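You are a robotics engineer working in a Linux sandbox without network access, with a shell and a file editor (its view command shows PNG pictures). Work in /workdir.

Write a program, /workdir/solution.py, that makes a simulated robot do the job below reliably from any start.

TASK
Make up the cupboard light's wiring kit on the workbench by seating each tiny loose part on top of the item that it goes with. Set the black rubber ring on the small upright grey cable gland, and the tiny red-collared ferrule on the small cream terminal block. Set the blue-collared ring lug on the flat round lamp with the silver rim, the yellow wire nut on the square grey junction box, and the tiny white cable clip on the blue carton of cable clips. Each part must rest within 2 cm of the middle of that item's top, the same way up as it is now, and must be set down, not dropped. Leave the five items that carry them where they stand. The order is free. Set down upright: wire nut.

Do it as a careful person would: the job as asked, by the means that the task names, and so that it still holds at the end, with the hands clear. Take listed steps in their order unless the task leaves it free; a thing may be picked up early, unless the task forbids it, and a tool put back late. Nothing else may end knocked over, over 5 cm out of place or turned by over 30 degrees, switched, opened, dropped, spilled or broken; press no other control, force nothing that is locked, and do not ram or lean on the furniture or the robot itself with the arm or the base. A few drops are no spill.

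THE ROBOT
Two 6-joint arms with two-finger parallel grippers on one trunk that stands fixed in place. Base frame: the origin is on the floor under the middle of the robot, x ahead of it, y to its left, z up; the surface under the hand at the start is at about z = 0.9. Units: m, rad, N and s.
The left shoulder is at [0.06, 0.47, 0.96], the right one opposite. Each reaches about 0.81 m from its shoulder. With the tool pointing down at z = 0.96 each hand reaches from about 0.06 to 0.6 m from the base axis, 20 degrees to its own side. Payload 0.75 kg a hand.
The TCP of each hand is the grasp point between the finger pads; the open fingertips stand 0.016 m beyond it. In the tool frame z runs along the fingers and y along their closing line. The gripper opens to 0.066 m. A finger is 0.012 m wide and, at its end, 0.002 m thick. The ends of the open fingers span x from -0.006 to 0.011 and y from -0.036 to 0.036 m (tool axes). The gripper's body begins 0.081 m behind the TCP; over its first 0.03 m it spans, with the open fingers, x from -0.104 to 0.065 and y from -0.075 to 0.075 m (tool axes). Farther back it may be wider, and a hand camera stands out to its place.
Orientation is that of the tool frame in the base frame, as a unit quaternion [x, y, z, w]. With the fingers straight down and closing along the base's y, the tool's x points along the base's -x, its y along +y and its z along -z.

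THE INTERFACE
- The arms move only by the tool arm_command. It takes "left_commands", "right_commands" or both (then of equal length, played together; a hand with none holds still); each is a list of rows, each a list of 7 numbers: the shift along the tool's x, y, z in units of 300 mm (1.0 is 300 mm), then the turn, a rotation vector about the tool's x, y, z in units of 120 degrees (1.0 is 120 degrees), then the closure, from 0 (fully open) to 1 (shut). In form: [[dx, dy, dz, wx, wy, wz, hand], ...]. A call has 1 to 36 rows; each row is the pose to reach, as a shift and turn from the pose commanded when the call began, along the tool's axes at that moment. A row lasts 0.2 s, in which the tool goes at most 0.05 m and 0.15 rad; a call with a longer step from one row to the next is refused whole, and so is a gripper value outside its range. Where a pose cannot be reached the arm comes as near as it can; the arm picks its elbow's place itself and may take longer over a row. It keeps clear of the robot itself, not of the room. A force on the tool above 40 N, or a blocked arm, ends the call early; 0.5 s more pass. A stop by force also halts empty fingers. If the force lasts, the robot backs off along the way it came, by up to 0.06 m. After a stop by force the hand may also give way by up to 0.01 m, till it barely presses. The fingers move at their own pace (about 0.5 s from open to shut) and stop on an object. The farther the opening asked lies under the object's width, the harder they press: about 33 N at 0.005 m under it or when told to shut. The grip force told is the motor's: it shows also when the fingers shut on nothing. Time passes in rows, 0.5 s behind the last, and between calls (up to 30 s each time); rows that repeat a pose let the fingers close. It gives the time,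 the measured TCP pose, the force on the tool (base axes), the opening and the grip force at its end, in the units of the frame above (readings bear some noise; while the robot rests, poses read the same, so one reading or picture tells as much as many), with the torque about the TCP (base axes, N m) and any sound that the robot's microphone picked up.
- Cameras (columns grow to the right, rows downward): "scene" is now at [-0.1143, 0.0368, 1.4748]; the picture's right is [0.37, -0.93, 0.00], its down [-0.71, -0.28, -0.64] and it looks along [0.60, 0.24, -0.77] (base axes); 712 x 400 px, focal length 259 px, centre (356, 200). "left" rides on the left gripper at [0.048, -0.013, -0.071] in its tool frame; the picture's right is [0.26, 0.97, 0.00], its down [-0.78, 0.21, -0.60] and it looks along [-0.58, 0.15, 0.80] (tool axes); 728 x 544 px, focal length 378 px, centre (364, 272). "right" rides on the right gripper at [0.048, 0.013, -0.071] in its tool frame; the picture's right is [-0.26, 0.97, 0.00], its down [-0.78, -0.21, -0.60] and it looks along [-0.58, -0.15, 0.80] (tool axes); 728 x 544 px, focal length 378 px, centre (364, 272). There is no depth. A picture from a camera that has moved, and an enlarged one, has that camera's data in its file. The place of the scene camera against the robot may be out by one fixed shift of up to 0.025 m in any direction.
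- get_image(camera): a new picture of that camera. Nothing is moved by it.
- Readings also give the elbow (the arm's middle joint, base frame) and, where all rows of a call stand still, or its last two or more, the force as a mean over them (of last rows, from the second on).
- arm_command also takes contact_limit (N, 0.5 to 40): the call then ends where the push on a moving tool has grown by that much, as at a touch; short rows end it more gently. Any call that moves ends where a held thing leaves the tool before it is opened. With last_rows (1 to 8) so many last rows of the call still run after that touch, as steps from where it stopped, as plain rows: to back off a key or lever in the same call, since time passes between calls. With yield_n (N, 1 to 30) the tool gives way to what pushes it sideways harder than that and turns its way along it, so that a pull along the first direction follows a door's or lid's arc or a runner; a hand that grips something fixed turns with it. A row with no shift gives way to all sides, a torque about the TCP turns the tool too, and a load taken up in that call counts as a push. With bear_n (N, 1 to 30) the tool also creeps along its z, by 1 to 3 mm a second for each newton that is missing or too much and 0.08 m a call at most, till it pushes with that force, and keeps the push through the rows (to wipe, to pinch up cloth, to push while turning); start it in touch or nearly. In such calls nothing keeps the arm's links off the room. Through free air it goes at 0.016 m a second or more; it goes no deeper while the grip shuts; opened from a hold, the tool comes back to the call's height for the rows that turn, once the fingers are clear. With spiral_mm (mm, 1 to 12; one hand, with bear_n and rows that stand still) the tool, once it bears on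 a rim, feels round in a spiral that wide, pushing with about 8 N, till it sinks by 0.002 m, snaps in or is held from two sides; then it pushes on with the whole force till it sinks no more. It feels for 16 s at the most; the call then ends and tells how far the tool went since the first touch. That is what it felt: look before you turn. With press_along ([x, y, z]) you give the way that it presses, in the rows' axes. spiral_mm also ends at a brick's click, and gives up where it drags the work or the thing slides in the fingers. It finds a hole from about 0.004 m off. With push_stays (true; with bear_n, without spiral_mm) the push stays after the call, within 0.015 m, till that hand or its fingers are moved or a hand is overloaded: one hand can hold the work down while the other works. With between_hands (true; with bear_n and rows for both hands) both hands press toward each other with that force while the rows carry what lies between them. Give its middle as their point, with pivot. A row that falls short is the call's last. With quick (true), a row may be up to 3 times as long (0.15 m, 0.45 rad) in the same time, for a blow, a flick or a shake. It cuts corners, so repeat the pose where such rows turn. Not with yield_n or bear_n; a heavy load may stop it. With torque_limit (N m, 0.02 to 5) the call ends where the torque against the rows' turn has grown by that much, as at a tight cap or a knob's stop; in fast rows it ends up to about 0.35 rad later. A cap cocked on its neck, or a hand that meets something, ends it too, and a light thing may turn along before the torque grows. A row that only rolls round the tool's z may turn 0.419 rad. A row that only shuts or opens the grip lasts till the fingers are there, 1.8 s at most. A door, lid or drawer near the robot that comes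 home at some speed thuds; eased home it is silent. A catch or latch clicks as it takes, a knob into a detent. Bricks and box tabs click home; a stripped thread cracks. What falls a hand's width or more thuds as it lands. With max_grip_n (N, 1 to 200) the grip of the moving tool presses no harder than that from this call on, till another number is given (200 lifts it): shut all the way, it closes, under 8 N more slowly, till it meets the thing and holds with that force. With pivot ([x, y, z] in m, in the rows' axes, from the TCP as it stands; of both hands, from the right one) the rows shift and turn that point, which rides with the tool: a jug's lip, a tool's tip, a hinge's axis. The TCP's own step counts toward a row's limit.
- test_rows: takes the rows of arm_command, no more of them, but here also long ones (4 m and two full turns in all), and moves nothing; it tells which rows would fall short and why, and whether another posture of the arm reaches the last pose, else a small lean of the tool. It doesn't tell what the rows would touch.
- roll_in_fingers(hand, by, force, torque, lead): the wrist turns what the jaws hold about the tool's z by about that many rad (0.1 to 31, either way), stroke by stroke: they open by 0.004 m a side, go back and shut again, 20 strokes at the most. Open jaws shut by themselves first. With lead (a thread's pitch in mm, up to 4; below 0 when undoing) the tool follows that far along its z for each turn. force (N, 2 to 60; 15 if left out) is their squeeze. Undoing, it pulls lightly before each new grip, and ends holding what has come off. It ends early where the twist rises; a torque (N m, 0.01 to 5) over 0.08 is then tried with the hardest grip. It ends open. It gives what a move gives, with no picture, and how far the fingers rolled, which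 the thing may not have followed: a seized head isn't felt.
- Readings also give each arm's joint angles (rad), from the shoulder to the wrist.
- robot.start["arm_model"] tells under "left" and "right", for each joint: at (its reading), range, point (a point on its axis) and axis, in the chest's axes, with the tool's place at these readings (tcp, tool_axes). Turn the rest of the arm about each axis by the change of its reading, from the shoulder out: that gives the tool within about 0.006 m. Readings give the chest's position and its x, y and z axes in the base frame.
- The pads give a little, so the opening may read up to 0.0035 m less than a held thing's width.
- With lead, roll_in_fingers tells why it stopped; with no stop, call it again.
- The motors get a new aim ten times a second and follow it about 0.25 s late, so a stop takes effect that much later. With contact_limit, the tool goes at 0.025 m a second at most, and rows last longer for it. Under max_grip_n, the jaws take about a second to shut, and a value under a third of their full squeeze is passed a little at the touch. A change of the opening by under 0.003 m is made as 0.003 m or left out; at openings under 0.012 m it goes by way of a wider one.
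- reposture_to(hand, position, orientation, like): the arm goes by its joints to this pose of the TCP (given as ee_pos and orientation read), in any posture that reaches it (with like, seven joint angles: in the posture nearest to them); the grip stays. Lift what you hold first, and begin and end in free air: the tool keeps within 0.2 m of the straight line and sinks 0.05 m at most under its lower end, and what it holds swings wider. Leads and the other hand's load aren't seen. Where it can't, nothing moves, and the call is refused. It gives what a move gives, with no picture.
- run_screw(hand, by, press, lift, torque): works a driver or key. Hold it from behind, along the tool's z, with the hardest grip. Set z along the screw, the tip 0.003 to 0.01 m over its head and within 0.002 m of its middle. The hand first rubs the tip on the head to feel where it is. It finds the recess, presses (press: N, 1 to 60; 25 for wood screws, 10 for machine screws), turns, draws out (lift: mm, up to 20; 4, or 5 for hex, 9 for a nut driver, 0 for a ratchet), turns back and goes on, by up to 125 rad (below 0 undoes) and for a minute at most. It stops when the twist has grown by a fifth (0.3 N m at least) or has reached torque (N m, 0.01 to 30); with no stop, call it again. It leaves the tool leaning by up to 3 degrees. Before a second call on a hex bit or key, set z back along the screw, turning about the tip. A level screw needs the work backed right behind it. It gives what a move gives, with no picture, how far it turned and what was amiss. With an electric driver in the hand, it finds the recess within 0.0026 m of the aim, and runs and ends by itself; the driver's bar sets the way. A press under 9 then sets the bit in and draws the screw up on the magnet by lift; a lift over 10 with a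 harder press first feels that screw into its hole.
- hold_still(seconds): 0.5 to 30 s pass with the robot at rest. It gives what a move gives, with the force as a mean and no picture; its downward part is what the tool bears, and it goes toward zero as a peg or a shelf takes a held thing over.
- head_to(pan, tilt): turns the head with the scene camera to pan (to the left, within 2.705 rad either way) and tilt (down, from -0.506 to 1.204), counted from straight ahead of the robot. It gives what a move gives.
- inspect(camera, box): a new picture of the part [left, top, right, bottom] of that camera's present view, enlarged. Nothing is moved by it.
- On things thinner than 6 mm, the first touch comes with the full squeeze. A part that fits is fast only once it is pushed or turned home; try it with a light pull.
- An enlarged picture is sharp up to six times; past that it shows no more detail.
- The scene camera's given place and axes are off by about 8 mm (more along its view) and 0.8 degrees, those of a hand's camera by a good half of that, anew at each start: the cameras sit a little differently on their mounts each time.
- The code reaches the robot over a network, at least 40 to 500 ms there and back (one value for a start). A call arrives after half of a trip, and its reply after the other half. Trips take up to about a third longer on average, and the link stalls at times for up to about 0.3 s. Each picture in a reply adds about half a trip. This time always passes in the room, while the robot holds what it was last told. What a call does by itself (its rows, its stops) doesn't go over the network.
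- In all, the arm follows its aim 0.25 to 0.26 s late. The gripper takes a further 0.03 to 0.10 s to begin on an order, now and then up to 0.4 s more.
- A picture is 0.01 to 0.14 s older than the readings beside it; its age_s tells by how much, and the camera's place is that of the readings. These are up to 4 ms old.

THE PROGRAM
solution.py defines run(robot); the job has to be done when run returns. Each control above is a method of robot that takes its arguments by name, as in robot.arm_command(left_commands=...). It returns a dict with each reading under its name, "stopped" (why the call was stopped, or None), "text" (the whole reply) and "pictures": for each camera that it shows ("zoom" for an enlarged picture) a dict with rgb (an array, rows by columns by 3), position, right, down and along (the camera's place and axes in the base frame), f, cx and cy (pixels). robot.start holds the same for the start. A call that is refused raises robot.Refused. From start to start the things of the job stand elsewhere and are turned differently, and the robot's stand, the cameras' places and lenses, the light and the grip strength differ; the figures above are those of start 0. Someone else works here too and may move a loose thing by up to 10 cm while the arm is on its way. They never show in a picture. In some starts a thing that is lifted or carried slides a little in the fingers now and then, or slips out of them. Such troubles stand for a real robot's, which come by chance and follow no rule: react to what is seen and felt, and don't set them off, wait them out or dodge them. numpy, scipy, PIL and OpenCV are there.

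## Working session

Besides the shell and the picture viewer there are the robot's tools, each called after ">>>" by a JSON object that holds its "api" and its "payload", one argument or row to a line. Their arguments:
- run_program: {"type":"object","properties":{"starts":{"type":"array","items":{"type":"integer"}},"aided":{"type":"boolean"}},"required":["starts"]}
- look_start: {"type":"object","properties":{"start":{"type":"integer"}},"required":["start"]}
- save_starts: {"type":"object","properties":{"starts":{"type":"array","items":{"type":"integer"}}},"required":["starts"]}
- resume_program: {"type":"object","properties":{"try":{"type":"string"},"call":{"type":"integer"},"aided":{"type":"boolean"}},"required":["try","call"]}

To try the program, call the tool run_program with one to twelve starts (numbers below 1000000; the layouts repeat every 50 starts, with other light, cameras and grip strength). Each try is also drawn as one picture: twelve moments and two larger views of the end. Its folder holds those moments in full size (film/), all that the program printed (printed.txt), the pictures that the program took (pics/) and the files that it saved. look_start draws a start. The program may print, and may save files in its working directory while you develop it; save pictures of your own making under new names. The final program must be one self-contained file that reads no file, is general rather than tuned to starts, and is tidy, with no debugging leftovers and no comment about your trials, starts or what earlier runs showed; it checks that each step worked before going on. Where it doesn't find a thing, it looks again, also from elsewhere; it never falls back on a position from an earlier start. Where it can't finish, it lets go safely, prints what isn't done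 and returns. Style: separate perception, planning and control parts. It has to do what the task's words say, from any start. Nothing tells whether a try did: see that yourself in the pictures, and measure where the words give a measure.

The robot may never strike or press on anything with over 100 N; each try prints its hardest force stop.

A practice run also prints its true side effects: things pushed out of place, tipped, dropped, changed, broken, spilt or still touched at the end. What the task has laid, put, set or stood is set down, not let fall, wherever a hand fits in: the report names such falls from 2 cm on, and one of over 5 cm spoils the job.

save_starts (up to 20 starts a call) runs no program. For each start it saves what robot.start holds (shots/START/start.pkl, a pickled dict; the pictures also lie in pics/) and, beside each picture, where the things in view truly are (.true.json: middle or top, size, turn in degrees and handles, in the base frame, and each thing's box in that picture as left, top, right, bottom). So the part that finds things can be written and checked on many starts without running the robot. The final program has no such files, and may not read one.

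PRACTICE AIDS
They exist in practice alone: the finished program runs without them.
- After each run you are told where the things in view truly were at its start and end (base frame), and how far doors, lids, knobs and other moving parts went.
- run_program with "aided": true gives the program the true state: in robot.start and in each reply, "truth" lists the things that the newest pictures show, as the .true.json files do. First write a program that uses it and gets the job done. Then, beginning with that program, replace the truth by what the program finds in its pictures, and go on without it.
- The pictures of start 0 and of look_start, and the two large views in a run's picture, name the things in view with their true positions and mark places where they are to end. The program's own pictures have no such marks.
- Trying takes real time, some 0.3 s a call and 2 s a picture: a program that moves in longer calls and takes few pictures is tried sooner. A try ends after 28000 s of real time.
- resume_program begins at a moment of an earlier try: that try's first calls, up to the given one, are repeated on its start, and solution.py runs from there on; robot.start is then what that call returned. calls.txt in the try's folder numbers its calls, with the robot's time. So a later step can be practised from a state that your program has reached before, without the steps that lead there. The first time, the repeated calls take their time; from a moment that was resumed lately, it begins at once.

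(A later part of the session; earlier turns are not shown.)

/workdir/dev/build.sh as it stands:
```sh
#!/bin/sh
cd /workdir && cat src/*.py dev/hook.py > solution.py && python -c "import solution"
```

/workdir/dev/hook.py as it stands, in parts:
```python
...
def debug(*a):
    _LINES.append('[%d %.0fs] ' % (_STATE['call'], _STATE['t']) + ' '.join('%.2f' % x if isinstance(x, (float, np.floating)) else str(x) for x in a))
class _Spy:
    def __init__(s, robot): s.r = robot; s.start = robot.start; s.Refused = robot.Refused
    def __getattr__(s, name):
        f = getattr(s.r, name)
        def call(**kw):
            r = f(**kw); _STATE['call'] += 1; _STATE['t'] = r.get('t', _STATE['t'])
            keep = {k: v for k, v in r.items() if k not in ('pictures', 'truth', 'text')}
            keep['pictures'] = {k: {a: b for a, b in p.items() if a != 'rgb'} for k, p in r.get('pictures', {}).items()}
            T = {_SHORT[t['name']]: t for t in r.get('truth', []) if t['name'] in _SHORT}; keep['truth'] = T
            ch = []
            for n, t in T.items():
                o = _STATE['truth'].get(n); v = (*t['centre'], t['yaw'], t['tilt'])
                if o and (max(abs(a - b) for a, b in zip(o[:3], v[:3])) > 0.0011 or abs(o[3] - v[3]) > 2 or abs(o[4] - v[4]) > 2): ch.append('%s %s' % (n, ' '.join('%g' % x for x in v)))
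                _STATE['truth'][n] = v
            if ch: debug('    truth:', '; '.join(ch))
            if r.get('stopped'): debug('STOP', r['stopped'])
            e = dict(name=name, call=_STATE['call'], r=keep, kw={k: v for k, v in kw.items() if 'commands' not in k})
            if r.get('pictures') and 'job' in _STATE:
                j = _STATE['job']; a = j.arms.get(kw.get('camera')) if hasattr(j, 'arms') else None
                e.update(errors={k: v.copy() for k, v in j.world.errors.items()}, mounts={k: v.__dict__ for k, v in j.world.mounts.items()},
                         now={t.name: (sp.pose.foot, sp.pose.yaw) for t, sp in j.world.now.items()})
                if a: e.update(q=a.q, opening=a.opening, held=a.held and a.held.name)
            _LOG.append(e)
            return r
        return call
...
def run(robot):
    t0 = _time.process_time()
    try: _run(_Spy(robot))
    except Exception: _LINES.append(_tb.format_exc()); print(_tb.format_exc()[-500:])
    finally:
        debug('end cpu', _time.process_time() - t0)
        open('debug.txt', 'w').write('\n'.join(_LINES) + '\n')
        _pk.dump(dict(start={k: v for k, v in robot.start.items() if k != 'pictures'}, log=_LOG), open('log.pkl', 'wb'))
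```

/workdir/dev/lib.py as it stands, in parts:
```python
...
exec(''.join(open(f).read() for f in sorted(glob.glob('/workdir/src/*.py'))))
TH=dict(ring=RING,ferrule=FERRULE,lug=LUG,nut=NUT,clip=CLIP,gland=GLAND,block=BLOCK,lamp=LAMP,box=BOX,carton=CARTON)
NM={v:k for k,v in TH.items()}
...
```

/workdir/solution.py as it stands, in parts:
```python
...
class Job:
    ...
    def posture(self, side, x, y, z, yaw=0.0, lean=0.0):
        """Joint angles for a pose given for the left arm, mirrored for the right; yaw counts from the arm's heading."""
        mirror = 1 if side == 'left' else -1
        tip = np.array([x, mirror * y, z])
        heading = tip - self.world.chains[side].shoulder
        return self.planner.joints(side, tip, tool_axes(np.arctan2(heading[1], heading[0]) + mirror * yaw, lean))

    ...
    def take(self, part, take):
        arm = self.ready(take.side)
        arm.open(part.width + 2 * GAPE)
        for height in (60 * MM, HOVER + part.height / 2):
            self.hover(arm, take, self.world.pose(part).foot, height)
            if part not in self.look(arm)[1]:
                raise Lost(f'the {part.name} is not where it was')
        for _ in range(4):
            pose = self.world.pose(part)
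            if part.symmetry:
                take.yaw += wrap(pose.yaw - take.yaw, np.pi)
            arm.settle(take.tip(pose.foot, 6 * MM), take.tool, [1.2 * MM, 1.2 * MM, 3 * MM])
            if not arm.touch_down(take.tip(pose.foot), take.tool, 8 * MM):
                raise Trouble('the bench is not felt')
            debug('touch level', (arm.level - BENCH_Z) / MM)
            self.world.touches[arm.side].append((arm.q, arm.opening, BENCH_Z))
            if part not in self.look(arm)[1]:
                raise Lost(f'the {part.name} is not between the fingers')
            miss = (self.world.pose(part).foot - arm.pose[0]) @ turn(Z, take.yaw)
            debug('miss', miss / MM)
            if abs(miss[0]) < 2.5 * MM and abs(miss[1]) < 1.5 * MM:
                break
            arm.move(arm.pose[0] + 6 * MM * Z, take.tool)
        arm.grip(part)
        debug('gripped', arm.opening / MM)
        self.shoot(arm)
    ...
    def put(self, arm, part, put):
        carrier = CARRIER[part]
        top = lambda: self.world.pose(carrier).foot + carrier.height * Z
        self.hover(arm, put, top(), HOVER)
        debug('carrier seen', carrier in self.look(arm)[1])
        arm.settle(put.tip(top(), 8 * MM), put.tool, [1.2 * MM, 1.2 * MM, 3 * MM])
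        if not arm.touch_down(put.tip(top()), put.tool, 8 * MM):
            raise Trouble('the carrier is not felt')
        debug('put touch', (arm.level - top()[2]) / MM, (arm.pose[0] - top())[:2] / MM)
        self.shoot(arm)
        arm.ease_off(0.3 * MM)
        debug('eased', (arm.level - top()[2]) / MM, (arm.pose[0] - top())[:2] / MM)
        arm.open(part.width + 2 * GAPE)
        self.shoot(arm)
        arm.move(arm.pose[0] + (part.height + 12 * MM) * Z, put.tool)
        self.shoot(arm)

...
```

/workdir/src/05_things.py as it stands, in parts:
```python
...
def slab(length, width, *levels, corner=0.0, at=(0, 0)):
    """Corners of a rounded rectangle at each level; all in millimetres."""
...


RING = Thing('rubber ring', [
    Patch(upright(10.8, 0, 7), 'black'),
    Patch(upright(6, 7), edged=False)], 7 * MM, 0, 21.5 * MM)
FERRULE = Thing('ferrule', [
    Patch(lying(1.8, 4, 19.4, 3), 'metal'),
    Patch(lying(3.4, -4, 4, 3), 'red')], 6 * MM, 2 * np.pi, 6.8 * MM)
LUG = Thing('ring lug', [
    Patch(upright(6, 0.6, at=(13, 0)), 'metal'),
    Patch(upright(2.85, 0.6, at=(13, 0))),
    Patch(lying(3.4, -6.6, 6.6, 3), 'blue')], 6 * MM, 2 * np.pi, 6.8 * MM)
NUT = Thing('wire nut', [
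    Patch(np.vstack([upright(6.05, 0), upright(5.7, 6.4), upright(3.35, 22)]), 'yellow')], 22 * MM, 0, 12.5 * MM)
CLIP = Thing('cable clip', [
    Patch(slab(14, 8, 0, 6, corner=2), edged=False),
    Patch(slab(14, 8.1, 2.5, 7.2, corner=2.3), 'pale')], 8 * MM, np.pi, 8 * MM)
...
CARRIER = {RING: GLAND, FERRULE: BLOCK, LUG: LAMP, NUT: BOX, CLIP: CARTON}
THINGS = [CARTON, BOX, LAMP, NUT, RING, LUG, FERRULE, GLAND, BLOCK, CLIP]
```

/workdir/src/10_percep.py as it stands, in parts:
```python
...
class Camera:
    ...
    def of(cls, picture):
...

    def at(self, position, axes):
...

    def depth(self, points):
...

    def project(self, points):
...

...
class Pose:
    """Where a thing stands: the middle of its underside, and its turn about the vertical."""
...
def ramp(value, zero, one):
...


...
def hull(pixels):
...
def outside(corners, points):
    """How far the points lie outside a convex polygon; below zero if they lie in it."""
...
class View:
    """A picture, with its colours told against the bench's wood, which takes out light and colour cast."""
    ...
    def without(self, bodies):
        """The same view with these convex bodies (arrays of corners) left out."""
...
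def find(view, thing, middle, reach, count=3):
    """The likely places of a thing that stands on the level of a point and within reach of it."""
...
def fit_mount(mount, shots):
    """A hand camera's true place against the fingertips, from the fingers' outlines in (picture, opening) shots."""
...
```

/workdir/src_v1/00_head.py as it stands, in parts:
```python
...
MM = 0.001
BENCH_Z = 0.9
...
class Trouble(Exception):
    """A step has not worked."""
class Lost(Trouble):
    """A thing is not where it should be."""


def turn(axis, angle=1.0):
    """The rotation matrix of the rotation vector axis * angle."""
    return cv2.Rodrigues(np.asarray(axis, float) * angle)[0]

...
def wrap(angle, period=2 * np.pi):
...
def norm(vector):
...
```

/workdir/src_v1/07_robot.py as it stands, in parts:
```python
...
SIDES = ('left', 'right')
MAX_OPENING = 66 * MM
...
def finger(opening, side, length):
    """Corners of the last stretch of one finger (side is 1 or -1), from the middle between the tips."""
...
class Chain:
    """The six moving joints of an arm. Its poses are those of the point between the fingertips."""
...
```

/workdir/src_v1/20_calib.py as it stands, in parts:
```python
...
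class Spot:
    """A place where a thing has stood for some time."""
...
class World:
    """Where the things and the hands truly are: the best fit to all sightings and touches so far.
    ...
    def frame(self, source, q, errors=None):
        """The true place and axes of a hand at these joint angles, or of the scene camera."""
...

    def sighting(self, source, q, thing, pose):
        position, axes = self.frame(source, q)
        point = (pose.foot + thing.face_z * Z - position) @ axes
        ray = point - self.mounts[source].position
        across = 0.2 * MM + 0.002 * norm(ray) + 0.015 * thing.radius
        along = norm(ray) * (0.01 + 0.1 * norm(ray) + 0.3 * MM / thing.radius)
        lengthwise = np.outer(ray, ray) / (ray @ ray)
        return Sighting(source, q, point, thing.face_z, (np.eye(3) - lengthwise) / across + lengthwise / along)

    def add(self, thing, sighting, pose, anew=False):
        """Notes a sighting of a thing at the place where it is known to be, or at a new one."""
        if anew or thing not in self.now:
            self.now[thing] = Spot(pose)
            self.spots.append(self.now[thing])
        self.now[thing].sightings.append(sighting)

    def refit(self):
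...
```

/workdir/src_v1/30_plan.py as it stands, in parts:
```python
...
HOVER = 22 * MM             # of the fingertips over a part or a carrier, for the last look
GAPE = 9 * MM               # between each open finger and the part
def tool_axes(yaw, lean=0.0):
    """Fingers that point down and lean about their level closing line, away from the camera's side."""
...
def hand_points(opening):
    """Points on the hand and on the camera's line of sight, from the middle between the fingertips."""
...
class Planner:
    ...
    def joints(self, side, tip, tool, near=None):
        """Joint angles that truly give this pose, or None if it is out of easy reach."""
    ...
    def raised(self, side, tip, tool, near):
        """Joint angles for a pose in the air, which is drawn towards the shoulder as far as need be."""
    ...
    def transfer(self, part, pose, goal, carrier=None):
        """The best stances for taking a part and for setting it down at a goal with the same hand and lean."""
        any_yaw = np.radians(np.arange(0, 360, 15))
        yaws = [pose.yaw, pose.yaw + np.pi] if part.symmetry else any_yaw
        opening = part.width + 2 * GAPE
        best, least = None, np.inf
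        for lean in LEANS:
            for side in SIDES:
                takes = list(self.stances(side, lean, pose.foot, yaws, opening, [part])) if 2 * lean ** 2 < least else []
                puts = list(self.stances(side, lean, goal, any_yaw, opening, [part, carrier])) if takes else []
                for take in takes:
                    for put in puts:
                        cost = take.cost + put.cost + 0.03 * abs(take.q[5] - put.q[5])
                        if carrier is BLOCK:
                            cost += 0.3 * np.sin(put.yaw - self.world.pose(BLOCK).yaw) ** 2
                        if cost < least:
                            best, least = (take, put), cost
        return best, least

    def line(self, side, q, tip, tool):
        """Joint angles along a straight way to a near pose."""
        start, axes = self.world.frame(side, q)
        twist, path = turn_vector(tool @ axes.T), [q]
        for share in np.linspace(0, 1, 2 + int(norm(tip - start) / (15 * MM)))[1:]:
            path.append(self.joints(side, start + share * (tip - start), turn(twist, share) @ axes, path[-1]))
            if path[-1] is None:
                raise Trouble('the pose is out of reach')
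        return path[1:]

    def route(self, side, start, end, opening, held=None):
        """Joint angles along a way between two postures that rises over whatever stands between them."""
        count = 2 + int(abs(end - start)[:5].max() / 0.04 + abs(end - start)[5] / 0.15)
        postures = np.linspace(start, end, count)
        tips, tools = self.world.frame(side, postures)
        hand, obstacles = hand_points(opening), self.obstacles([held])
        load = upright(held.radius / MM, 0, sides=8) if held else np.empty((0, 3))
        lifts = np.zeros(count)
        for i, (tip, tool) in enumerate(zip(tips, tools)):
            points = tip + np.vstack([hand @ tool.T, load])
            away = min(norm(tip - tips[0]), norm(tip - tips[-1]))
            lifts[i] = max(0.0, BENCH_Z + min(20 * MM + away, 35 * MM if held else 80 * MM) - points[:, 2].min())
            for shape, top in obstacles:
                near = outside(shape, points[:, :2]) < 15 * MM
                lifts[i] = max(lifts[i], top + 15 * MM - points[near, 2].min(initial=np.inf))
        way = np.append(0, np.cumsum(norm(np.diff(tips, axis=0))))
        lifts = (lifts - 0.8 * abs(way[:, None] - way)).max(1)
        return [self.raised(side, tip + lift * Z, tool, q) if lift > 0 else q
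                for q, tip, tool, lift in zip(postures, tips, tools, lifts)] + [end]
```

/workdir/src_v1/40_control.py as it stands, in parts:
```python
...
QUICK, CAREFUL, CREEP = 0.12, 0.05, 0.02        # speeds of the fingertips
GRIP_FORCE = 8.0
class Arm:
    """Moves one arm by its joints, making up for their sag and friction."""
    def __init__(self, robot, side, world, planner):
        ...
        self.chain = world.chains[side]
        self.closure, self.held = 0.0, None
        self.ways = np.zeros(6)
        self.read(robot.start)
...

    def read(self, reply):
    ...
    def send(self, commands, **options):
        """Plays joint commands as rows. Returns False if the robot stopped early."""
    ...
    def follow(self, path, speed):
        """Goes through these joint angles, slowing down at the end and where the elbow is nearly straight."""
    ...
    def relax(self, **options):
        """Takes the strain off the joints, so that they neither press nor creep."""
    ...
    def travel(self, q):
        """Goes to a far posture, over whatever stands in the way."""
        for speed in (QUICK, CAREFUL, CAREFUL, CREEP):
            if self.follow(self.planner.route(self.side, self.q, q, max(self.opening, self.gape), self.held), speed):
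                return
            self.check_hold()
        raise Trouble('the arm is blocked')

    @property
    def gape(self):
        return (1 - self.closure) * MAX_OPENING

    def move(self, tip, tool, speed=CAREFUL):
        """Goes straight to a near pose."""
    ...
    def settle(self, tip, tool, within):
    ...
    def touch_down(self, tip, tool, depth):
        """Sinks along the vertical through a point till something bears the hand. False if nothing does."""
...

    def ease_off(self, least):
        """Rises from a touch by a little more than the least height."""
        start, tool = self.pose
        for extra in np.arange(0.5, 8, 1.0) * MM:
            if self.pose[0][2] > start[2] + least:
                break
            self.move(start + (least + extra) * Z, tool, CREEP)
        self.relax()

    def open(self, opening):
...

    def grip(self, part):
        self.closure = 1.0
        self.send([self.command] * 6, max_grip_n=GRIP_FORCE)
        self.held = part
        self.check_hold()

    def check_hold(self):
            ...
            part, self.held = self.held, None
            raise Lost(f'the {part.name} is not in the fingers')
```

```bash
cd /workdir; cat > src/25_lookout.py <<'E'
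@dataclass
class Shot:
    """A picture, and how the robot stood when it was taken."""
    source: str
    picture: dict
    q: np.ndarray = None
    hidden: tuple = ()      # the fingers and what they hold, from the middle between the fingertips


class Lookout:
    """Takes pictures and keeps the world up to date with what they show."""
    EXPECTED, UNEXPECTED = 0.55, 0.65       # how good a find must be where a thing is known to be, and elsewhere

    def __init__(self, robot, world):
        self.robot, self.world = robot, world

    def scene_shots(self):
        """Three enlarged pictures that cover the work area, each with the middle of its part of the bench."""
        whole = Camera.of(self.robot.get_image(camera='scene')['pictures']['scene'])
        self.world.mounts.setdefault('head', whole)
        self.world.mounts.setdefault('scene', whole.at(np.zeros(3), np.eye(3)))
        shots = []
        for y in (0.3, 0.0, -0.3):
            middle = np.array([0.41, y, BENCH_Z])
            pixels = whole.project(middle + slab(400, 400, 0, 60))
            box = np.r_[np.maximum(pixels.min(0), 0), np.minimum(pixels.max(0), 2 * whole.centre)].astype(int)
            shots.append((Shot('scene', self.robot.inspect(camera='scene', box=box.tolist())['pictures']['zoom']), middle))
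        return shots

    def hand_shot(self, arm):
        picture = self.robot.get_image(camera=arm.side)['pictures'][arm.side]
        hidden = [finger(arm.opening - MM, side, 75 * MM) * [1.15, 1.03, 1] + MM * Z for side in (1, -1)]
        return Shot(arm.side, picture, arm.q, hidden + ([arm.load] if arm.held else []))

    def view(self, shot):
        origin, axes = self.world.frame(shot.source, shot.q)
        camera = self.world.camera(shot.source, shot.q, Camera.of(shot.picture))
        return View(shot.picture['rgb'], camera, [origin + points @ axes.T for points in shot.hidden])

    def finds(self, view, thing, middle, reach, count):
        """Looks for a thing, leaving out what other things cover, but not the one that it would stand on."""
        others = [(spot.pose.place(other.points), other is self.world.support(middle))
                  for other, spot in self.world.now.items() if other is not thing]
        return find(view.without([points for points, bears in others if not bears]), thing, middle, reach, count)

    def note(self, shot, camera, thing, pose, level, calibrated=True):
        """Enters a find into the world; a thing that is far from its known place has been moved."""
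        face = camera.lift(camera.project(pose.foot + thing.face_z * Z), level + thing.face_z)
        standing, known = Pose(face - thing.face_z * Z, pose.yaw), self.world.pose(thing)
        slack = 3 * MM + 0.025 * camera.depth(face) if calibrated else np.inf
        moved = known is None or norm(known.foot - standing.foot) > slack
        self.world.add(thing, self.world.sighting(shot.source, shot.q, thing, pose), standing, moved)
        if camera.depth(face) < 0.2:
            self.world.pose(thing).yaw = pose.yaw

    def confirm(self, shot, reach=12 * MM, calibrated=True):
        """The known things that a picture shows near their places."""
        view, seen = self.view(shot), set()
        for thing, spot in list(self.world.now.items()):
            if shot.source == 'scene' or norm(spot.pose.foot - view.camera.position) < 0.4:
                finds = self.finds(view, thing, spot.pose.foot, reach, 2)
                best = max(finds, key=lambda f: f.quality * ramp(f.shown, 0, 0.5), default=None)
                if best and (best.quality * ramp(best.shown, 0, 0.5) if calibrated else best.certainty) > self.EXPECTED:
                    seen.add(thing)
                    if best.certainty > self.UNEXPECTED:
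                        self.note(shot, view.camera, thing, best.pose, spot.pose.foot[2], calibrated)
                debug_find(shot, thing, best)
        self.world.refit()
        return seen

    def discover(self, things, areas, reach):
        """Looks for things all over (shot, middle) areas of the bench, and for parts on the carriers too."""
        views = [(shot, self.view(shot), middle) for shot, middle in areas]
        for thing in things:
            tops = [(self.world.top(c), c.radius) for c in CARRIER.values() if c in self.world.now and thing in CARRIER]
            finds = [(found.certainty, shot, view.camera, found.pose, place[2]) for shot, view, middle in views
                     for place, span in [(middle, reach), *tops] for found in self.finds(view, thing, place, span, 4)
                     if place is middle or norm(found.pose.foot - place) < span]
            certainty, shot, camera, pose, level = max(finds, key=lambda row: row[0], default=[0] * 5)
            debug('discover', thing.name, certainty, pose and pose.foot * 1000)
            if certainty > self.UNEXPECTED:
                self.note(shot, camera, thing, pose, level)
        self.world.refit()

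    def look(self, arm):
        return self.confirm(self.hand_shot(arm))


E
python - <<'E'
def sub(f,a,b,n=1):
    s=open(f).read(); assert s.count(a)>=1,(f,a); open(f,'w').write(s.replace(a,b) if n==0 else s.replace(a,b,n))
f='src/20_calib.py'
sub(f,"""    def sighting(self, source""","""    def top(self, thing):
        return self.pose(thing).foot + thing.height * Z

    def support(self, point):
        \"\"\"The carrier on whose top a point lies, if any.\"\"\"
        for carrier in CARRIER.values():
            if carrier in self.now:
                offset = point - self.top(carrier)
                if abs(offset[2]) < MM and norm(offset) < carrier.radius:
                    return carrier
        return None

    def sighting(self, source""")
sub(f,"""    def add(self, thing, sighting, pose, anew=False):
        \"\"\"Notes a sighting of a thing at the place where it is known to be, or at a new one.\"\"\"
        if anew or thing not in self.now:
            self.now[thing] = Spot(pose)
            self.spots.append(self.now[thing])
        self.now[thing].sightings.append(sighting)
""","""    def set(self, thing, pose):
        self.now[thing] = Spot(pose)
        self.spots.append(self.now[thing])

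    def forget(self, thing):
        self.now.pop(thing, None)
""")
sub('src/25_lookout.py',"""        moved = known is None or norm(known.foot - standing.foot) > slack
        self.world.add(thing, self.world.sighting(shot.source, shot.q, thing, pose), standing, moved)
""","""        if known is None or norm(known.foot - standing.foot) > slack:
            self.world.set(thing, standing)
        self.world.now[thing].sightings.append(self.world.sighting(shot.source, shot.q, thing, pose))
""")
f='src/30_plan.py'
s=open(f).read()
i=s.index("    def route(self")
s=s[:i]+'''    def lift(self, points, obstacles, margin):
        """How far these points must rise to keep a margin from all obstacles."""
        return max([0.0] + [top + margin - points[outside(shape, points[:, :2]) < margin, 2].min(initial=np.inf)
                            for shape, top in obstacles])

    def above(self, stance, tip, body):
        """Joint angles that hold the hand as in a stance at a point, or higher if its body has no room there."""
        lift = self.lift(tip + body @ stance.tool.T, self.obstacles(), 4 * MM)
        return self.raised(stance.side, tip + lift * Z, stance.tool, stance.q)

    def route(self, side, start, end, body, height):
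        """Joint angles along a way between two postures, at a height over the bench and over whatever stands between."""
        count = 2 + int(abs(end - start)[:5].max() / 0.04 + abs(end - start)[5] / 0.15)
        postures = np.linspace(start, end, count)
        tips, tools = self.world.frame(side, postures)
        obstacles, lifts = self.obstacles(), np.zeros(count)
        for i, (tip, tool) in enumerate(zip(tips, tools)):
            points = tip + body @ tool.T
            away = min(norm(tip - tips[0]), norm(tip - tips[-1]))
            lifts[i] = max(self.lift(points, obstacles, 15 * MM), BENCH_Z + min(20 * MM + away, height) - points[:, 2].min())
        way = np.append(0, np.cumsum(norm(np.diff(tips, axis=0))))
        lifts = (lifts - 0.8 * abs(way[:, None] - way)).max(1)
        return [self.raised(side, tip + lift * Z, tool, q) if lift > 0 else q
                for q, tip, tool, lift in zip(postures, tips, tools, lifts)] + [end]


'''
s=s.replace('''    def line(self, side''','''    def free_spots(self, near, but):
        """Points of the bench amid the known things that keep well clear of them, the nearest to a point first."""
        spots = np.array([[x, y, BENCH_Z] for x in np.arange(0.3, 0.5, 0.025) for y in np.arange(-0.3, 0.3, 0.025)])
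        area = hull(np.array([spot.pose.foot[:2] for spot in self.world.spots]))
        free = outside(area, spots[:, :2]) < -10 * MM
        for shape, _ in self.obstacles(but):
            free &= outside(shape, spots[:, :2]) > 35 * MM
        return sorted(spots[free], key=lambda spot: norm(spot - near))

    def relay(self, part, carrier):
        """A free spot from which a part can go to its carrier, and the stances that bring it there."""
        pose, goal = self.world.pose(part), self.world.top(carrier)
        best, least = None, np.inf
        for spot in self.free_spots(np.array([0.33, 0.0, BENCH_Z]), [part])[:12:2]:
            first, cost = self.transfer(part, pose, spot, free_turn=0.0)
            if first:
                cost += self.transfer(part, Pose(spot, first[1].yaw), goal, carrier)[1]
                if cost < least:
                    best, least = (*first, spot), cost
        return best, least

    def line(self, side''')
s=s.replace("first, cost = self.transfer(part, pose, spot, free_turn=0.0)","first, cost = self.transfer(part, pose, spot)")
s=s.replace("list(self.stances(side, lean, pose.foot, yaws, opening, [part]))","list(self.stances(side, lean, pose.foot, yaws, opening, [part, self.world.support(pose.foot)]))")
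open(f,'w').write(s)

f='src/40_control.py'
sub(f,"self.closure, self.held = 0.0, None\n","self.closure, self.held, self.load = 0.0, None, None\n")
sub(f,"""            if self.follow(self.planner.route(self.side, self.q, q, max(self.opening, self.gape), self.held), speed):
                return
            self.check_hold()
        raise Trouble('the arm is blocked')

    @property
    def gape(self):
        return (1 - self.closure) * MAX_OPENING
""","""            done = self.follow(self.planner.route(self.side, self.q, q, self.body, 35 * MM if self.held else 80 * MM), speed)
            self.check_hold()
            if done:
                return
        raise Trouble('the arm is blocked')

    @property
    def body(self):
        \"\"\"Points on the hand and on what it holds.\"\"\"
        return np.vstack([hand_points(self.opening), self.load]) if self.held else hand_points(self.opening)
""")
sub(f,"""    def ease_off(self, least):
        \"\"\"Rises from a touch by a little more than the least height.\"\"\"
        start, tool = self.pose
        for extra in np.arange(0.5, 8, 1.0) * MM:
            if self.pose[0][2] > start[2] + least:
                break
            self.move(start + (least + extra) * Z, tool, CREEP)
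        self.relax()
""","""    def ease_off(self):
        \"\"\"Rises from a touch till the hand just bears itself.\"\"\"
        start, tool = self.pose
        for rise in np.arange(1, 8) * MM:
            self.move(start + rise * Z, tool, CREEP)
            if self.pose[0][2] > start[2] + 0.4 * MM:
                break
""")
sub(f,"""    def grip(self, part):
        self.closure = 1.0
        self.send([self.command] * 6, max_grip_n=GRIP_FORCE)
        self.held = part
""","""    def grip(self, part, pose):
        self.closure = 1.0
        self.send([self.command] * 6, max_grip_n=GRIP_FORCE)
        tip, tool = self.pose
        self.held, self.load = part, (pose.place(part.points) - tip) @ tool - [0, (pose.foot - tip) @ tool[:, 1], 0]
""")
sub(f,"raise Lost(f'the {part.name} is not in the fingers')","raise Lost(part, 'is not in the fingers')")
sub('src/00_head.py','''    """A thing is not where it should be."""
''','''    """A thing is not where it should be."""

    def __init__(self, thing, how):
        super().__init__(f'the {thing.name} {how}')
        self.thing = thing
''')
sub('dev/hook.py',"class _Spy:","""_FINDS=[]
def debug_find(shot, thing, best):
    _FINDS.append((_STATE['call'], thing.name, best and (best.quality, best.shown, best.pose.foot, best.pose.yaw)))
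class _Spy:""")
sub('dev/hook.py',"log=_LOG)","log=_LOG, finds=_FINDS)")
sub('dev/hook.py',"held=a.held and a.held.name)","held=a.held and a.held.name, load=a.load)")
sub('dev/lib.py',"TH=dict(","def debug(*a): pass\ndef debug_find(*a): pass\nTH=dict(")
E
cat > src/50_job.py <<'E'
# ======================================================================================
# The job
# ======================================================================================

ORDER = (FERRULE, RING, LUG, NUT, CLIP)
TRIES = 6                   # for each part
SEATED = 12 * MM            # from the middle of the carrier's top


class Job:
    def __init__(self, robot):
        self.robot = robot
        self.world = World({side: Chain(robot.start, side) for side in SIDES})
        self.lookout = Lookout(robot, self.world)
        self.planner = Planner(self.world)
        self.arms = {side: Arm(robot, side, self.world, self.planner) for side in SIDES}

    # ---- getting ready and looking round

    def posture(self, side, x, y, z, yaw=0.0):
        """Joint angles for a pose given for the left arm, mirrored for the right; yaw counts from the arm's heading."""
        mirror = 1 if side == 'left' else -1
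        tip = np.array([x, mirror * y, z])
        heading = tip - self.world.chains[side].shoulder
        return self.planner.joints(side, tip, tool_axes(np.arctan2(heading[1], heading[0]) + mirror * yaw))

    def park(self, arm):
        q = self.posture(arm.side, 0.33, 0.62, 1.12)
        if abs(q - arm.q).max() > 0.1:
            if abs(arm.pose[0][1]) < 0.45:
                arm.travel(self.posture(arm.side, 0.34, 0.35, 1.1))
            arm.travel(q)

    def calibrate(self, arm):
        """Finds where a hand's camera sits, from its fingers, and how the arm errs, from the things on the bench."""
        shots, openings = [], (66 * MM, 20 * MM, 45 * MM)
        for place, opening in zip(((0.36, 0.25, 1.08, 0.0), (0.36, 0.15, 1.08, -1.2), (0.42, 0.2, 1.06, 2.0)), openings):
            arm.open(opening)
            arm.travel(self.posture(arm.side, *place))
            shots.append((self.lookout.hand_shot(arm), arm.opening))
        camera, (tip, tool) = Camera.of(shots[0][0].picture), arm.chain.pose(shots[0][0].q)
        told = camera.at((camera.position - tip) @ tool, tool.T @ camera.axes)
        self.world.mounts[arm.side], support = fit_mount(told, [(shot.picture['rgb'], opening) for shot, opening in shots])
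        debug('mount', support, (self.world.mounts[arm.side].position - told.position) / MM)
        for shot, _ in shots:
            self.lookout.confirm(shot, 55 * MM, calibrated=False)

    def ready(self, side):
        """One arm, calibrated, with the other one out of its way."""
        for other in self.arms.values():
            if other.side != side:
                self.park(other)
        if side not in self.world.mounts:
            self.calibrate(self.arms[side])
        return self.arms[side]

    def survey(self):
        """Looks over the bench with the scene camera for all things that it does not show where they were."""
        for arm in self.arms.values():
            self.park(arm)
        areas = self.lookout.scene_shots()
        seen = set().union(*(self.lookout.confirm(shot) for shot, _ in areas))
        debug('survey seen', [t.name for t in seen])
        covered = [CARRIER[part] for part in ORDER if self.seated(part)]
        self.lookout.discover([thing for thing in THINGS if thing not in seen and thing not in covered], areas, 0.2)

    def sweep(self):
        """Looks for the missing things with the hands' cameras, from many places."""
        for side in SIDES:
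            for x, y in ((0.3, 0.35), (0.44, 0.35), (0.44, 0.2), (0.3, 0.2), (0.28, 0.05), (0.38, 0.05)):
                missing = [thing for thing in THINGS if thing not in self.world.now]
                if missing:
                    arm = self.ready(side)
                    arm.open(MAX_OPENING)
                    arm.travel(self.posture(side, x, y, 1.05))
                    self.lookout.discover(missing, [(self.lookout.hand_shot(arm), np.append(arm.pose[0][:2], BENCH_Z))], 0.15)

    def seated(self, part):
        carrier = CARRIER[part]
        return (part in self.world.now and carrier in self.world.now
                and self.world.support(self.world.pose(part).foot) is carrier
                and norm(self.world.pose(part).foot - self.world.top(carrier)) < SEATED)

    # ---- handling

    def hover(self, arm, stance, tip):
        arm.travel(self.planner.above(stance, tip, arm.body))

    def take(self, arm, part, stance):
        arm.open(part.width + 2 * GAPE)
        for height in (60 * MM, HOVER + part.height / 2):
            self.hover(arm, stance, stance.tip(self.world.pose(part).foot, height))
            if part not in self.lookout.look(arm):
                raise Lost(part, 'is not where it was')
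        for _ in range(4):
            pose = self.world.pose(part)
            if part.symmetry:
                stance.yaw += wrap(pose.yaw - stance.yaw, np.pi)
            arm.settle(stance.tip(pose.foot, 6 * MM), stance.tool, [1.2 * MM, 1.2 * MM, 3 * MM])
            if not arm.touch_down(stance.tip(pose.foot), stance.tool, 8 * MM):
                raise Trouble(f'nothing is felt beside the {part.name}')
            debug('touch level', (arm.level - pose.foot[2]) / MM)
            if abs(arm.level - pose.foot[2]) < 4 * MM:
                self.world.touches[arm.side].append((arm.q, arm.opening, pose.foot[2]))
                self.world.refit()
            if part not in self.lookout.look(arm):
                raise Lost(part, 'is not between the fingers')
            miss = (self.world.pose(part).foot - arm.pose[0]) @ turn(Z, stance.yaw)
            debug('miss', miss / MM)
            if abs(miss[0]) < 2.5 * MM and abs(miss[1]) < 1.5 * MM and arm.level - pose.foot[2] < 2.5 * MM:
                break
            arm.move(arm.pose[0] + 6 * MM * Z, stance.tool)
        arm.grip(part, self.world.pose(part))
        debug('gripped', arm.opening / MM)
        self.lookout.hand_shot(arm)
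        self.world.forget(part)
        arm.move(arm.pose[0] + 15 * MM * Z, stance.tool)

    def aim(self, arm, carrier, stance):
        """Makes sure of a carrier's place, looking past the held part."""
        self.hover(arm, stance, self.world.top(carrier) - stance.tool @ [18 * MM, 0, 40 * MM])
        shot = self.lookout.hand_shot(arm)
        if carrier not in self.lookout.confirm(shot):
            debug('CARRIER NOT SEEN')

    def put(self, arm, stance, goal):
        part = arm.held
        self.hover(arm, stance, stance.tip(goal, HOVER))
        arm.settle(stance.tip(goal, 8 * MM), stance.tool, [1.2 * MM, 1.2 * MM, 3 * MM])
        if not arm.touch_down(stance.tip(goal), stance.tool, 8 * MM):
            raise Trouble(f'nothing is felt under the {part.name}')
        debug('put touch', (arm.level - goal[2]) / MM, (arm.pose[0] - goal)[:2] / MM)
        self.lookout.hand_shot(arm)
        arm.ease_off()
        debug('eased', (arm.level - goal[2]) / MM, (arm.pose[0] - goal)[:2] / MM)
        self.world.set(part, Pose(np.append(arm.pose[0][:2], goal[2]), stance.yaw))
        arm.open(part.width + 2 * GAPE)
        arm.move(arm.pose[0] + (part.height + 15 * MM) * Z, stance.tool)
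        if part not in self.lookout.look(arm):
            debug('PART NOT SEEN after put')

    def seat(self, part):
        carrier = CARRIER[part]
        if part not in self.world.now or carrier not in self.world.now:
            self.sweep()
        for thing in (part, carrier):
            if thing not in self.world.now:
                raise Lost(thing, 'is not found')
        stances, cost = self.planner.transfer(part, self.world.pose(part), self.world.top(carrier), carrier)
        if stances:
            take, put = stances
            debug('PART', part.name, round(cost, 2), [(s.side, round(np.degrees(s.lean)), s.q[[2, 5]].round(2)) for s in stances])
            arm = self.ready(take.side)
            self.take(arm, part, take)
            self.aim(arm, carrier, put)
            self.put(arm, put, self.world.top(carrier))
        else:
            relay, cost = self.planner.relay(part, carrier)
            if not relay:
                raise Trouble(f'the {part.name} is out of reach')
            take, put, spot = relay
            debug('RELAY', part.name, round(cost, 2), spot * 1000, [(s.side, round(np.degrees(s.lean)), s.q[[2, 5]].round(2)) for s in (take, put)])
            arm = self.ready(take.side)
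            self.take(arm, part, take)
            self.put(arm, put, spot)

    def let_go(self, arm):
        """Sets down what a hand holds, and lifts the hand clear."""
        tip, tool = arm.pose
        if tip[2] < BENCH_Z + 70 * MM:
            if arm.held:
                arm.touch_down(tip, tool, tip[2] - BENCH_Z)
                arm.open(arm.held.width + 2 * GAPE)
            arm.follow([self.planner.raised(arm.side, np.append(tip[:2], z), tool, arm.q)
                        for z in np.arange(arm.pose[0][2], BENCH_Z + 90 * MM, 10 * MM)], CAREFUL)

    def work(self):
        self.robot.head_to(pan=0.0, tilt=0.8)
        self.survey()
        tries = dict.fromkeys(ORDER, 0)
        while pending := [part for part in ORDER if not self.seated(part) and tries[part] < TRIES]:
            part = min(pending, key=lambda p: tries[p] // 2)
            tries[part] += 1
            try:
                self.seat(part)
                if all(map(self.seated, pending)):
                    self.survey()
            except Trouble as trouble:
                debug('TROUBLE', part.name, trouble)
                print(f'{part.name}: {trouble}')
                for arm in self.arms.values():
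                    if arm.side in self.world.mounts: self.lookout.hand_shot(arm)
                    self.let_go(arm)
                if isinstance(trouble, Lost):
                    self.world.forget(trouble.thing)
                self.survey()
        for arm in self.arms.values():
            self.park(arm)
        for part in ORDER:
            if not self.seated(part):
                print(f'Not done: the {part.name} is not on the {CARRIER[part].name}.')


def run(robot):
    Job(robot).work()


E
dev/build.sh; cat runs/007_start1/printed.txt
```

```text
(no output)
```

>>> {"api": "run_program", "payload": {
  "starts": [0,2,10,12],
  "aided": true
}}

```text
start 0: the program ran to its end; ended at 13 s after 10 calls; force stops 0; side effects: none; picture: runs/008_start0/film.png
truly, at the start (base frame, m): surface junction box middle [0.464, -0.164, 0.92], turned -3.0 degrees; cupboard downlight middle [0.437, -0.019, 0.906], turned 91.0 degrees; wire ferrule middle [0.305, 0.085, 0.903], turned 51.0 degrees; three way terminal strip middle [0.423, 0.191, 0.907], turned -136.0 degrees; grommet middle [0.452, 0.235, 0.903], turned 10.0 degrees; cable gland middle [0.415, 0.129, 0.915], turned -145.0 degrees; six millimetre cable clip middle [0.312, 0.178, 0.904], turned 9.0 degrees; cable clip box middle [0.395, 0.327, 0.927], turned -82.0 degrees; press-in hinge middle [0.364, -0.703, 0.912], turned -10.0 degrees; press-in hinge middle [0.334, -0.854, 0.912], turned 6.0 degrees; glue block middle [0.59, -0.57, 0.915], turned -76.0 degrees; bar handle middle [0.4, -0.95, 0.905], turned -20.0 degrees; seated hinge middle [0.49, -0.943, 0.919], turned -89.0 degrees; front panel dowel middle [0.584, 0.322, 0.931], slid to 0.0 (shut 0.0, open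 0.01); bored door middle [0.65, -0.84, 0.909], turned -89.0 degrees; plinth strip middle [0.6, -0.37, 0.908], turned -88.0 degrees
truly, at the end (base frame, m): surface junction box middle [0.464, -0.164, 0.92], turned -3.0 degrees; cupboard downlight middle [0.437, -0.019, 0.906], turned 91.0 degrees; wire ferrule middle [0.305, 0.085, 0.903], turned 51.0 degrees; three way terminal strip middle [0.423, 0.191, 0.907], turned -136.0 degrees; grommet middle [0.452, 0.235, 0.903], turned 10.0 degrees; cable gland middle [0.415, 0.129, 0.915], turned -145.0 degrees; six millimetre cable clip middle [0.312, 0.178, 0.904], turned 9.0 degrees; cable clip box middle [0.395, 0.327, 0.927], turned -82.0 degrees; press-in hinge middle [0.364, -0.703, 0.912], turned -10.0 degrees; moisture meter middle [0.377, 0.752, 0.913], turned -78.0 degrees; distance meter power button middle [0.343, 0.843, 0.931], slid to -0.0 (shut 0.0, open 0.002); measure button middle [0.373, 0.84, 0.931], slid to -0.0 (shut 0.0, open 0.002); distance meter middle [0.37, 0.84, 0.914], turned -96.0 degrees; press-in hinge middle [0.334, -0.854, 0.912], turned 6.0 degrees; glue block middle [0.59, -0.57, 0.915], turned -76.0 degrees; oak worktop offcut middle [0.64, 0.54, 0.914], turned -88.0 degrees
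truly, parts that move: front panel dowel slides from 0 (shut) to 10 (open) mm: 0 at the start, 0 to 0 on the way, 0 at the end; middle panel dowel slides from 0 (shut) to 10 (open) mm: 0 at the start, 0 to 0 on the way, 0 at the end; distance meter power button slides from 0 (shut) to 2 (open) mm: -0 at the start, -0 to -0 on the way, -0 at the end; measure button slides from 0 (shut) to 2 (open) mm: -0 at the start, -0 to -0 on the way, -0 at the end
unctions.py", line 415, in __call__
    return np.atleast_1d(self.fun(x))
                         ~~~~~~~~^^^
    return self.f(x, *self.args, **self.kwargs)
           ~~~~~~^^^^^^^^^^^^^^^^^^^^^^^^^^^^^^
  File "solution.py", line 593, in misses
    result = np.concatenate(result)
ValueError: need at least one array to concatenate

start 2: the program ran to its end; ended at 21 s after 11 calls; force stops 0; side effects: none; picture: runs/008_start2/film.png
truly, at the start (base frame, m): wire nut middle [0.362, -0.239, 0.911], turned -151.0 degrees; surface junction box middle [0.463, -0.233, 0.92], turned 175.0 degrees; cupboard downlight middle [0.528, -0.12, 0.906], turned -83.0 degrees; wire ferrule middle [0.437, 0.07, 0.903], turned 123.0 degrees; three way terminal strip middle [0.527, 0.055, 0.907], turned 45.0 degrees; grommet middle [0.535, 0.166, 0.903], turned -72.0 degrees; cable gland middle [0.53, 0.227, 0.915], turned -20.0 degrees; six millimetre cable clip middle [0.462, 0.13, 0.904], turned 79.0 degrees; cable clip box middle [0.522, 0.414, 0.927], turned 24.0 degrees; front panel dowel middle [0.634, 0.322, 0.931], slid to 0.0 (shut 0.0, open 0.01); hinge plate screw middle [0.687, -0.081, 0.928], turned to 0.0 degrees (shut 0.0, open 1080.0); misplaced screw middle [0.719, 0.129, 0.917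], turned to 1080.0 degrees (shut 0.0, open 1080.0)
truly, at the end (base frame, m): wire nut middle [0.362, -0.239, 0.911], turned -151.0 degrees; surface junction box middle [0.463, -0.233, 0.92], turned 175.0 degrees; cupboard downlight middle [0.528, -0.12, 0.906], turned -83.0 degrees; wire ferrule middle [0.437, 0.07, 0.903], turned 123.0 degrees; three way terminal strip middle [0.527, 0.055, 0.907], turned 45.0 degrees; grommet middle [0.535, 0.166, 0.903], turned -72.0 degrees; cable gland middle [0.53, 0.227, 0.915], turned -20.0 degrees; six millimetre cable clip middle [0.462, 0.13, 0.904], turned 79.0 degrees; cable clip box middle [0.522, 0.414, 0.927], turned 24.0 degrees; press-in hinge middle [0.414, -0.703, 0.912], turned -10.0 degrees; moisture meter middle [0.427, 0.752, 0.913], turned -78.0 degrees; measure button middle [0.423, 0.84, 0.931], slid to -0.0 (shut 0.0, open 0.002); press-in hinge middle [0.384, -0.854, 0.912], turned 6.0 degrees; distance meter middle [0.42, 0.84, 0.914], turned -96.0 degrees; glue block middle [0.64, -0.57, 0.915], turned -76.0 degrees; rubber mallet middle [0.395, 1.011, 0.927], turned -87.0 degrees
truly, parts that move: front panel dowel slides from 0 (shut) to 10 (open) mm: 0 at the start, 0 to 0 on the way, 0 at the end; hinge plate screw turns from 0 (shut) to 1080 (open) degrees: 0 at the start, 0 to 0 on the way, 0 at the end; misplaced screw turns from 0 (shut) to 1080 (open) degrees: 1080 at the start, 1080 to 1080 on the way, 1080 at the end; middle panel dowel slides from 0 (shut) to 10 (open) mm: 0 at the start, 0 to 0 on the way, 0 at the end; measure button slides from 0 (shut) to 2 (open) mm: -0 at the start, -0 to -0 on the way, -0 at the end
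unctions.py", line 415, in __call__
    return np.atleast_1d(self.fun(x))
                         ~~~~~~~~^^^
    return self.f(x, *self.args, **self.kwargs)
           ~~~~~~^^^^^^^^^^^^^^^^^^^^^^^^^^^^^^
  File "solution.py", line 593, in misses
    result = np.concatenate(result)
ValueError: need at least one array to concatenate

start 10: the program ran to its end; ended at 21 s after 11 calls; force stops 0; side effects: none; picture: runs/008_start10/film.png
truly, at the start (base frame, m): wire nut middle [0.4, -0.352, 0.911], turned 157.0 degrees; surface junction box middle [0.425, -0.28, 0.92], turned 170.0 degrees; ring lug middle [0.428, -0.188, 0.903], turned 131.0 degrees; cupboard downlight middle [0.445, -0.111, 0.906], turned 177.0 degrees; wire ferrule middle [0.371, -0.098, 0.903], turned 179.0 degrees; three way terminal strip middle [0.564, 0.081, 0.907], turned 102.0 degrees; grommet middle [0.487, 0.167, 0.903], turned 44.0 degrees; cable gland middle [0.52, 0.033, 0.915], turned -173.0 degrees; six millimetre cable clip middle [0.441, 0.189, 0.904], turned -135.0 degrees; cable clip box middle [0.495, 0.284, 0.927], turned -52.0 degrees; front panel dowel middle [0.634, 0.222, 0.931], slid to 0.0 (shut 0.0, open 0.01)
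truly, at the end (base frame, m): wire nut middle [0.4, -0.352, 0.911], turned 157.0 degrees; surface junction box middle [0.425, -0.28, 0.92], turned 170.0 degrees; ring lug middle [0.428, -0.188, 0.903], turned 131.0 degrees; cupboard downlight middle [0.445, -0.111, 0.906], turned 177.0 degrees; wire ferrule middle [0.371, -0.098, 0.903], turned 179.0 degrees; three way terminal strip middle [0.564, 0.081, 0.907], turned 102.0 degrees; grommet middle [0.487, 0.167, 0.903], turned 44.0 degrees; cable gland middle [0.52, 0.033, 0.915], turned -173.0 degrees; six millimetre cable clip middle [0.441, 0.189, 0.904], turned -135.0 degrees; cable clip box middle [0.495, 0.284, 0.927], turned -52.0 degrees; moisture meter power button middle [0.396, 0.645, 0.929], slid to -0.0 (shut 0.0, open 0.002); moisture meter middle [0.427, 0.652, 0.913], turned -78.0 degrees; distance meter power button middle [0.393, 0.743, 0.931], slid to -0.0 (shut 0.0, open 0.002); measure button middle [0.423, 0.74, 0.931], slid to -0.0 (shut 0.0, open 0.002); distance meter middle [0.42, 0.74, 0.914], turned -96.0 degrees; press-in hinge middle [0.414, -0.803, 0.912], turned -10.0 degrees
truly, parts that move: front panel dowel slides from 0 (shut) to 10 (open) mm: 0 at the start, 0 to 0 on the way, 0 at the end; middle panel dowel slides from 0 (shut) to 10 (open) mm: 0 at the start, 0 to 0 on the way, 0 at the end; hinge plate screw turns from 0 (shut) to 1080 (open) degrees: 0 at the start, 0 to 0 on the way, 0 at the end; moisture meter power button slides from 0 (shut) to 2 (open) mm: -0 at the start, -0 to -0 on the way, -0 at the end; distance meter power button slides from 0 (shut) to 2 (open) mm: -0 at the start, -0 to -0 on the way, -0 at the end; measure button slides from 0 (shut)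 to 2 (open) mm: -0 at the start, -0 to -0 on the way, -0 at the end
unctions.py", line 415, in __call__
    return np.atleast_1d(self.fun(x))
                         ~~~~~~~~^^^
    return self.f(x, *self.args, **self.kwargs)
           ~~~~~~^^^^^^^^^^^^^^^^^^^^^^^^^^^^^^
  File "solution.py", line 593, in misses
    result = np.concatenate(result)
ValueError: need at least one array to concatenate

start 12: the program ran to its end; ended at 18 s after 11 calls; force stops 0; side effects: none; picture: runs/008_start12/film.png
truly, at the start (base frame, m): wire nut middle [0.383, -0.259, 0.911], turned 132.0 degrees; surface junction box middle [0.382, -0.15, 0.92], turned -8.0 degrees; ring lug middle [0.341, -0.036, 0.903], turned 174.0 degrees; cupboard downlight middle [0.427, -0.053, 0.906], turned -99.0 degrees; wire ferrule middle [0.508, 0.006, 0.903], turned -138.0 degrees; three way terminal strip middle [0.442, 0.16, 0.907], turned -168.0 degrees; grommet middle [0.373, 0.036, 0.903], turned 175.0 degrees; cable gland middle [0.457, 0.095, 0.915], turned 84.0 degrees; six millimetre cable clip middle [0.384, 0.26, 0.904], turned 140.0 degrees; cable clip box middle [0.409, 0.36, 0.927], turned 12.0 degrees; front panel dowel middle [0.584, 0.272, 0.931], slid to 0.0 (shut 0.0, open 0.01); hinge plate screw middle [0.637, -0.132, 0.928], turned to 0.0 degrees (shut 0.0, open 1080.0); middle panel dowel middle [0.664, 0.274, 0.931], slid to 0.0 (shut 0.0, open 0.01); misplaced screw middle [0.669, 0.079, 0.917], turned to 1080.0 degrees (shut 0.0, open 1080.0)
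truly, at the end (base frame, m): wire nut middle [0.383, -0.259, 0.911], turned 132.0 degrees; surface junction box middle [0.382, -0.15, 0.92], turned -8.0 degrees; ring lug middle [0.341, -0.036, 0.903], turned 174.0 degrees; cupboard downlight middle [0.427, -0.053, 0.906], turned -99.0 degrees; three way terminal strip middle [0.442, 0.16, 0.907], turned -168.0 degrees; grommet middle [0.373, 0.036, 0.903], turned 175.0 degrees; cable gland middle [0.457, 0.095, 0.915], turned 84.0 degrees; six millimetre cable clip middle [0.384, 0.26, 0.904], turned 140.0 degrees; cable clip box middle [0.409, 0.36, 0.927], turned 12.0 degrees; moisture meter power button middle [0.347, 0.695, 0.929], slid to -0.0 (shut 0.0, open 0.002); moisture meter middle [0.377, 0.701, 0.913], turned -78.0 degrees; press-in hinge middle [0.364, -0.753, 0.912], turned -10.0 degrees; distance meter power button middle [0.344, 0.793, 0.931], slid to -0.0 (shut 0.0, open 0.002); measure button middle [0.373, 0.79, 0.931], slid to -0.0 (shut 0.0, open 0.002); distance meter middle [0.37, 0.79, 0.914], turned -96.0 degrees; glue block middle [0.59, -0.62, 0.915], turned -76.0 degrees
truly, parts that move: front panel dowel slides from 0 (shut) to 10 (open) mm: 0 at the start, 0 to 0 on the way, 0 at the end; hinge plate screw turns from 0 (shut) to 1080 (open) degrees: 0 at the start, 0 to 0 on the way, 0 at the end; middle panel dowel slides from 0 (shut) to 10 (open) mm: 0 at the start, 0 to 0 on the way, 0 at the end; misplaced screw turns from 0 (shut) to 1080 (open) degrees: 1080 at the start, 1080 to 1080 on the way, 1080 at the end; measure button slides from 0 (shut) to 2 (open) mm: -0 at the start, -0 to -0 on the way, -0 at the end; moisture meter power button slides from 0 (shut) to 2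 (open) mm: -0 at the start, -0 to -0 on the way, -0 at the end; distance meter power button slides from 0 (shut) to 2 (open) mm: -0 at the start, -0 to -0 on the way, -0 at the end
unctions.py", line 415, in __call__
    return np.atleast_1d(self.fun(x))
                         ~~~~~~~~^^^
    return self.f(x, *self.args, **self.kwargs)
           ~~~~~~^^^^^^^^^^^^^^^^^^^^^^^^^^^^^^
  File "solution.py", line 593, in misses
    result = np.concatenate(result)
ValueError: need at least one array to concatenate
```

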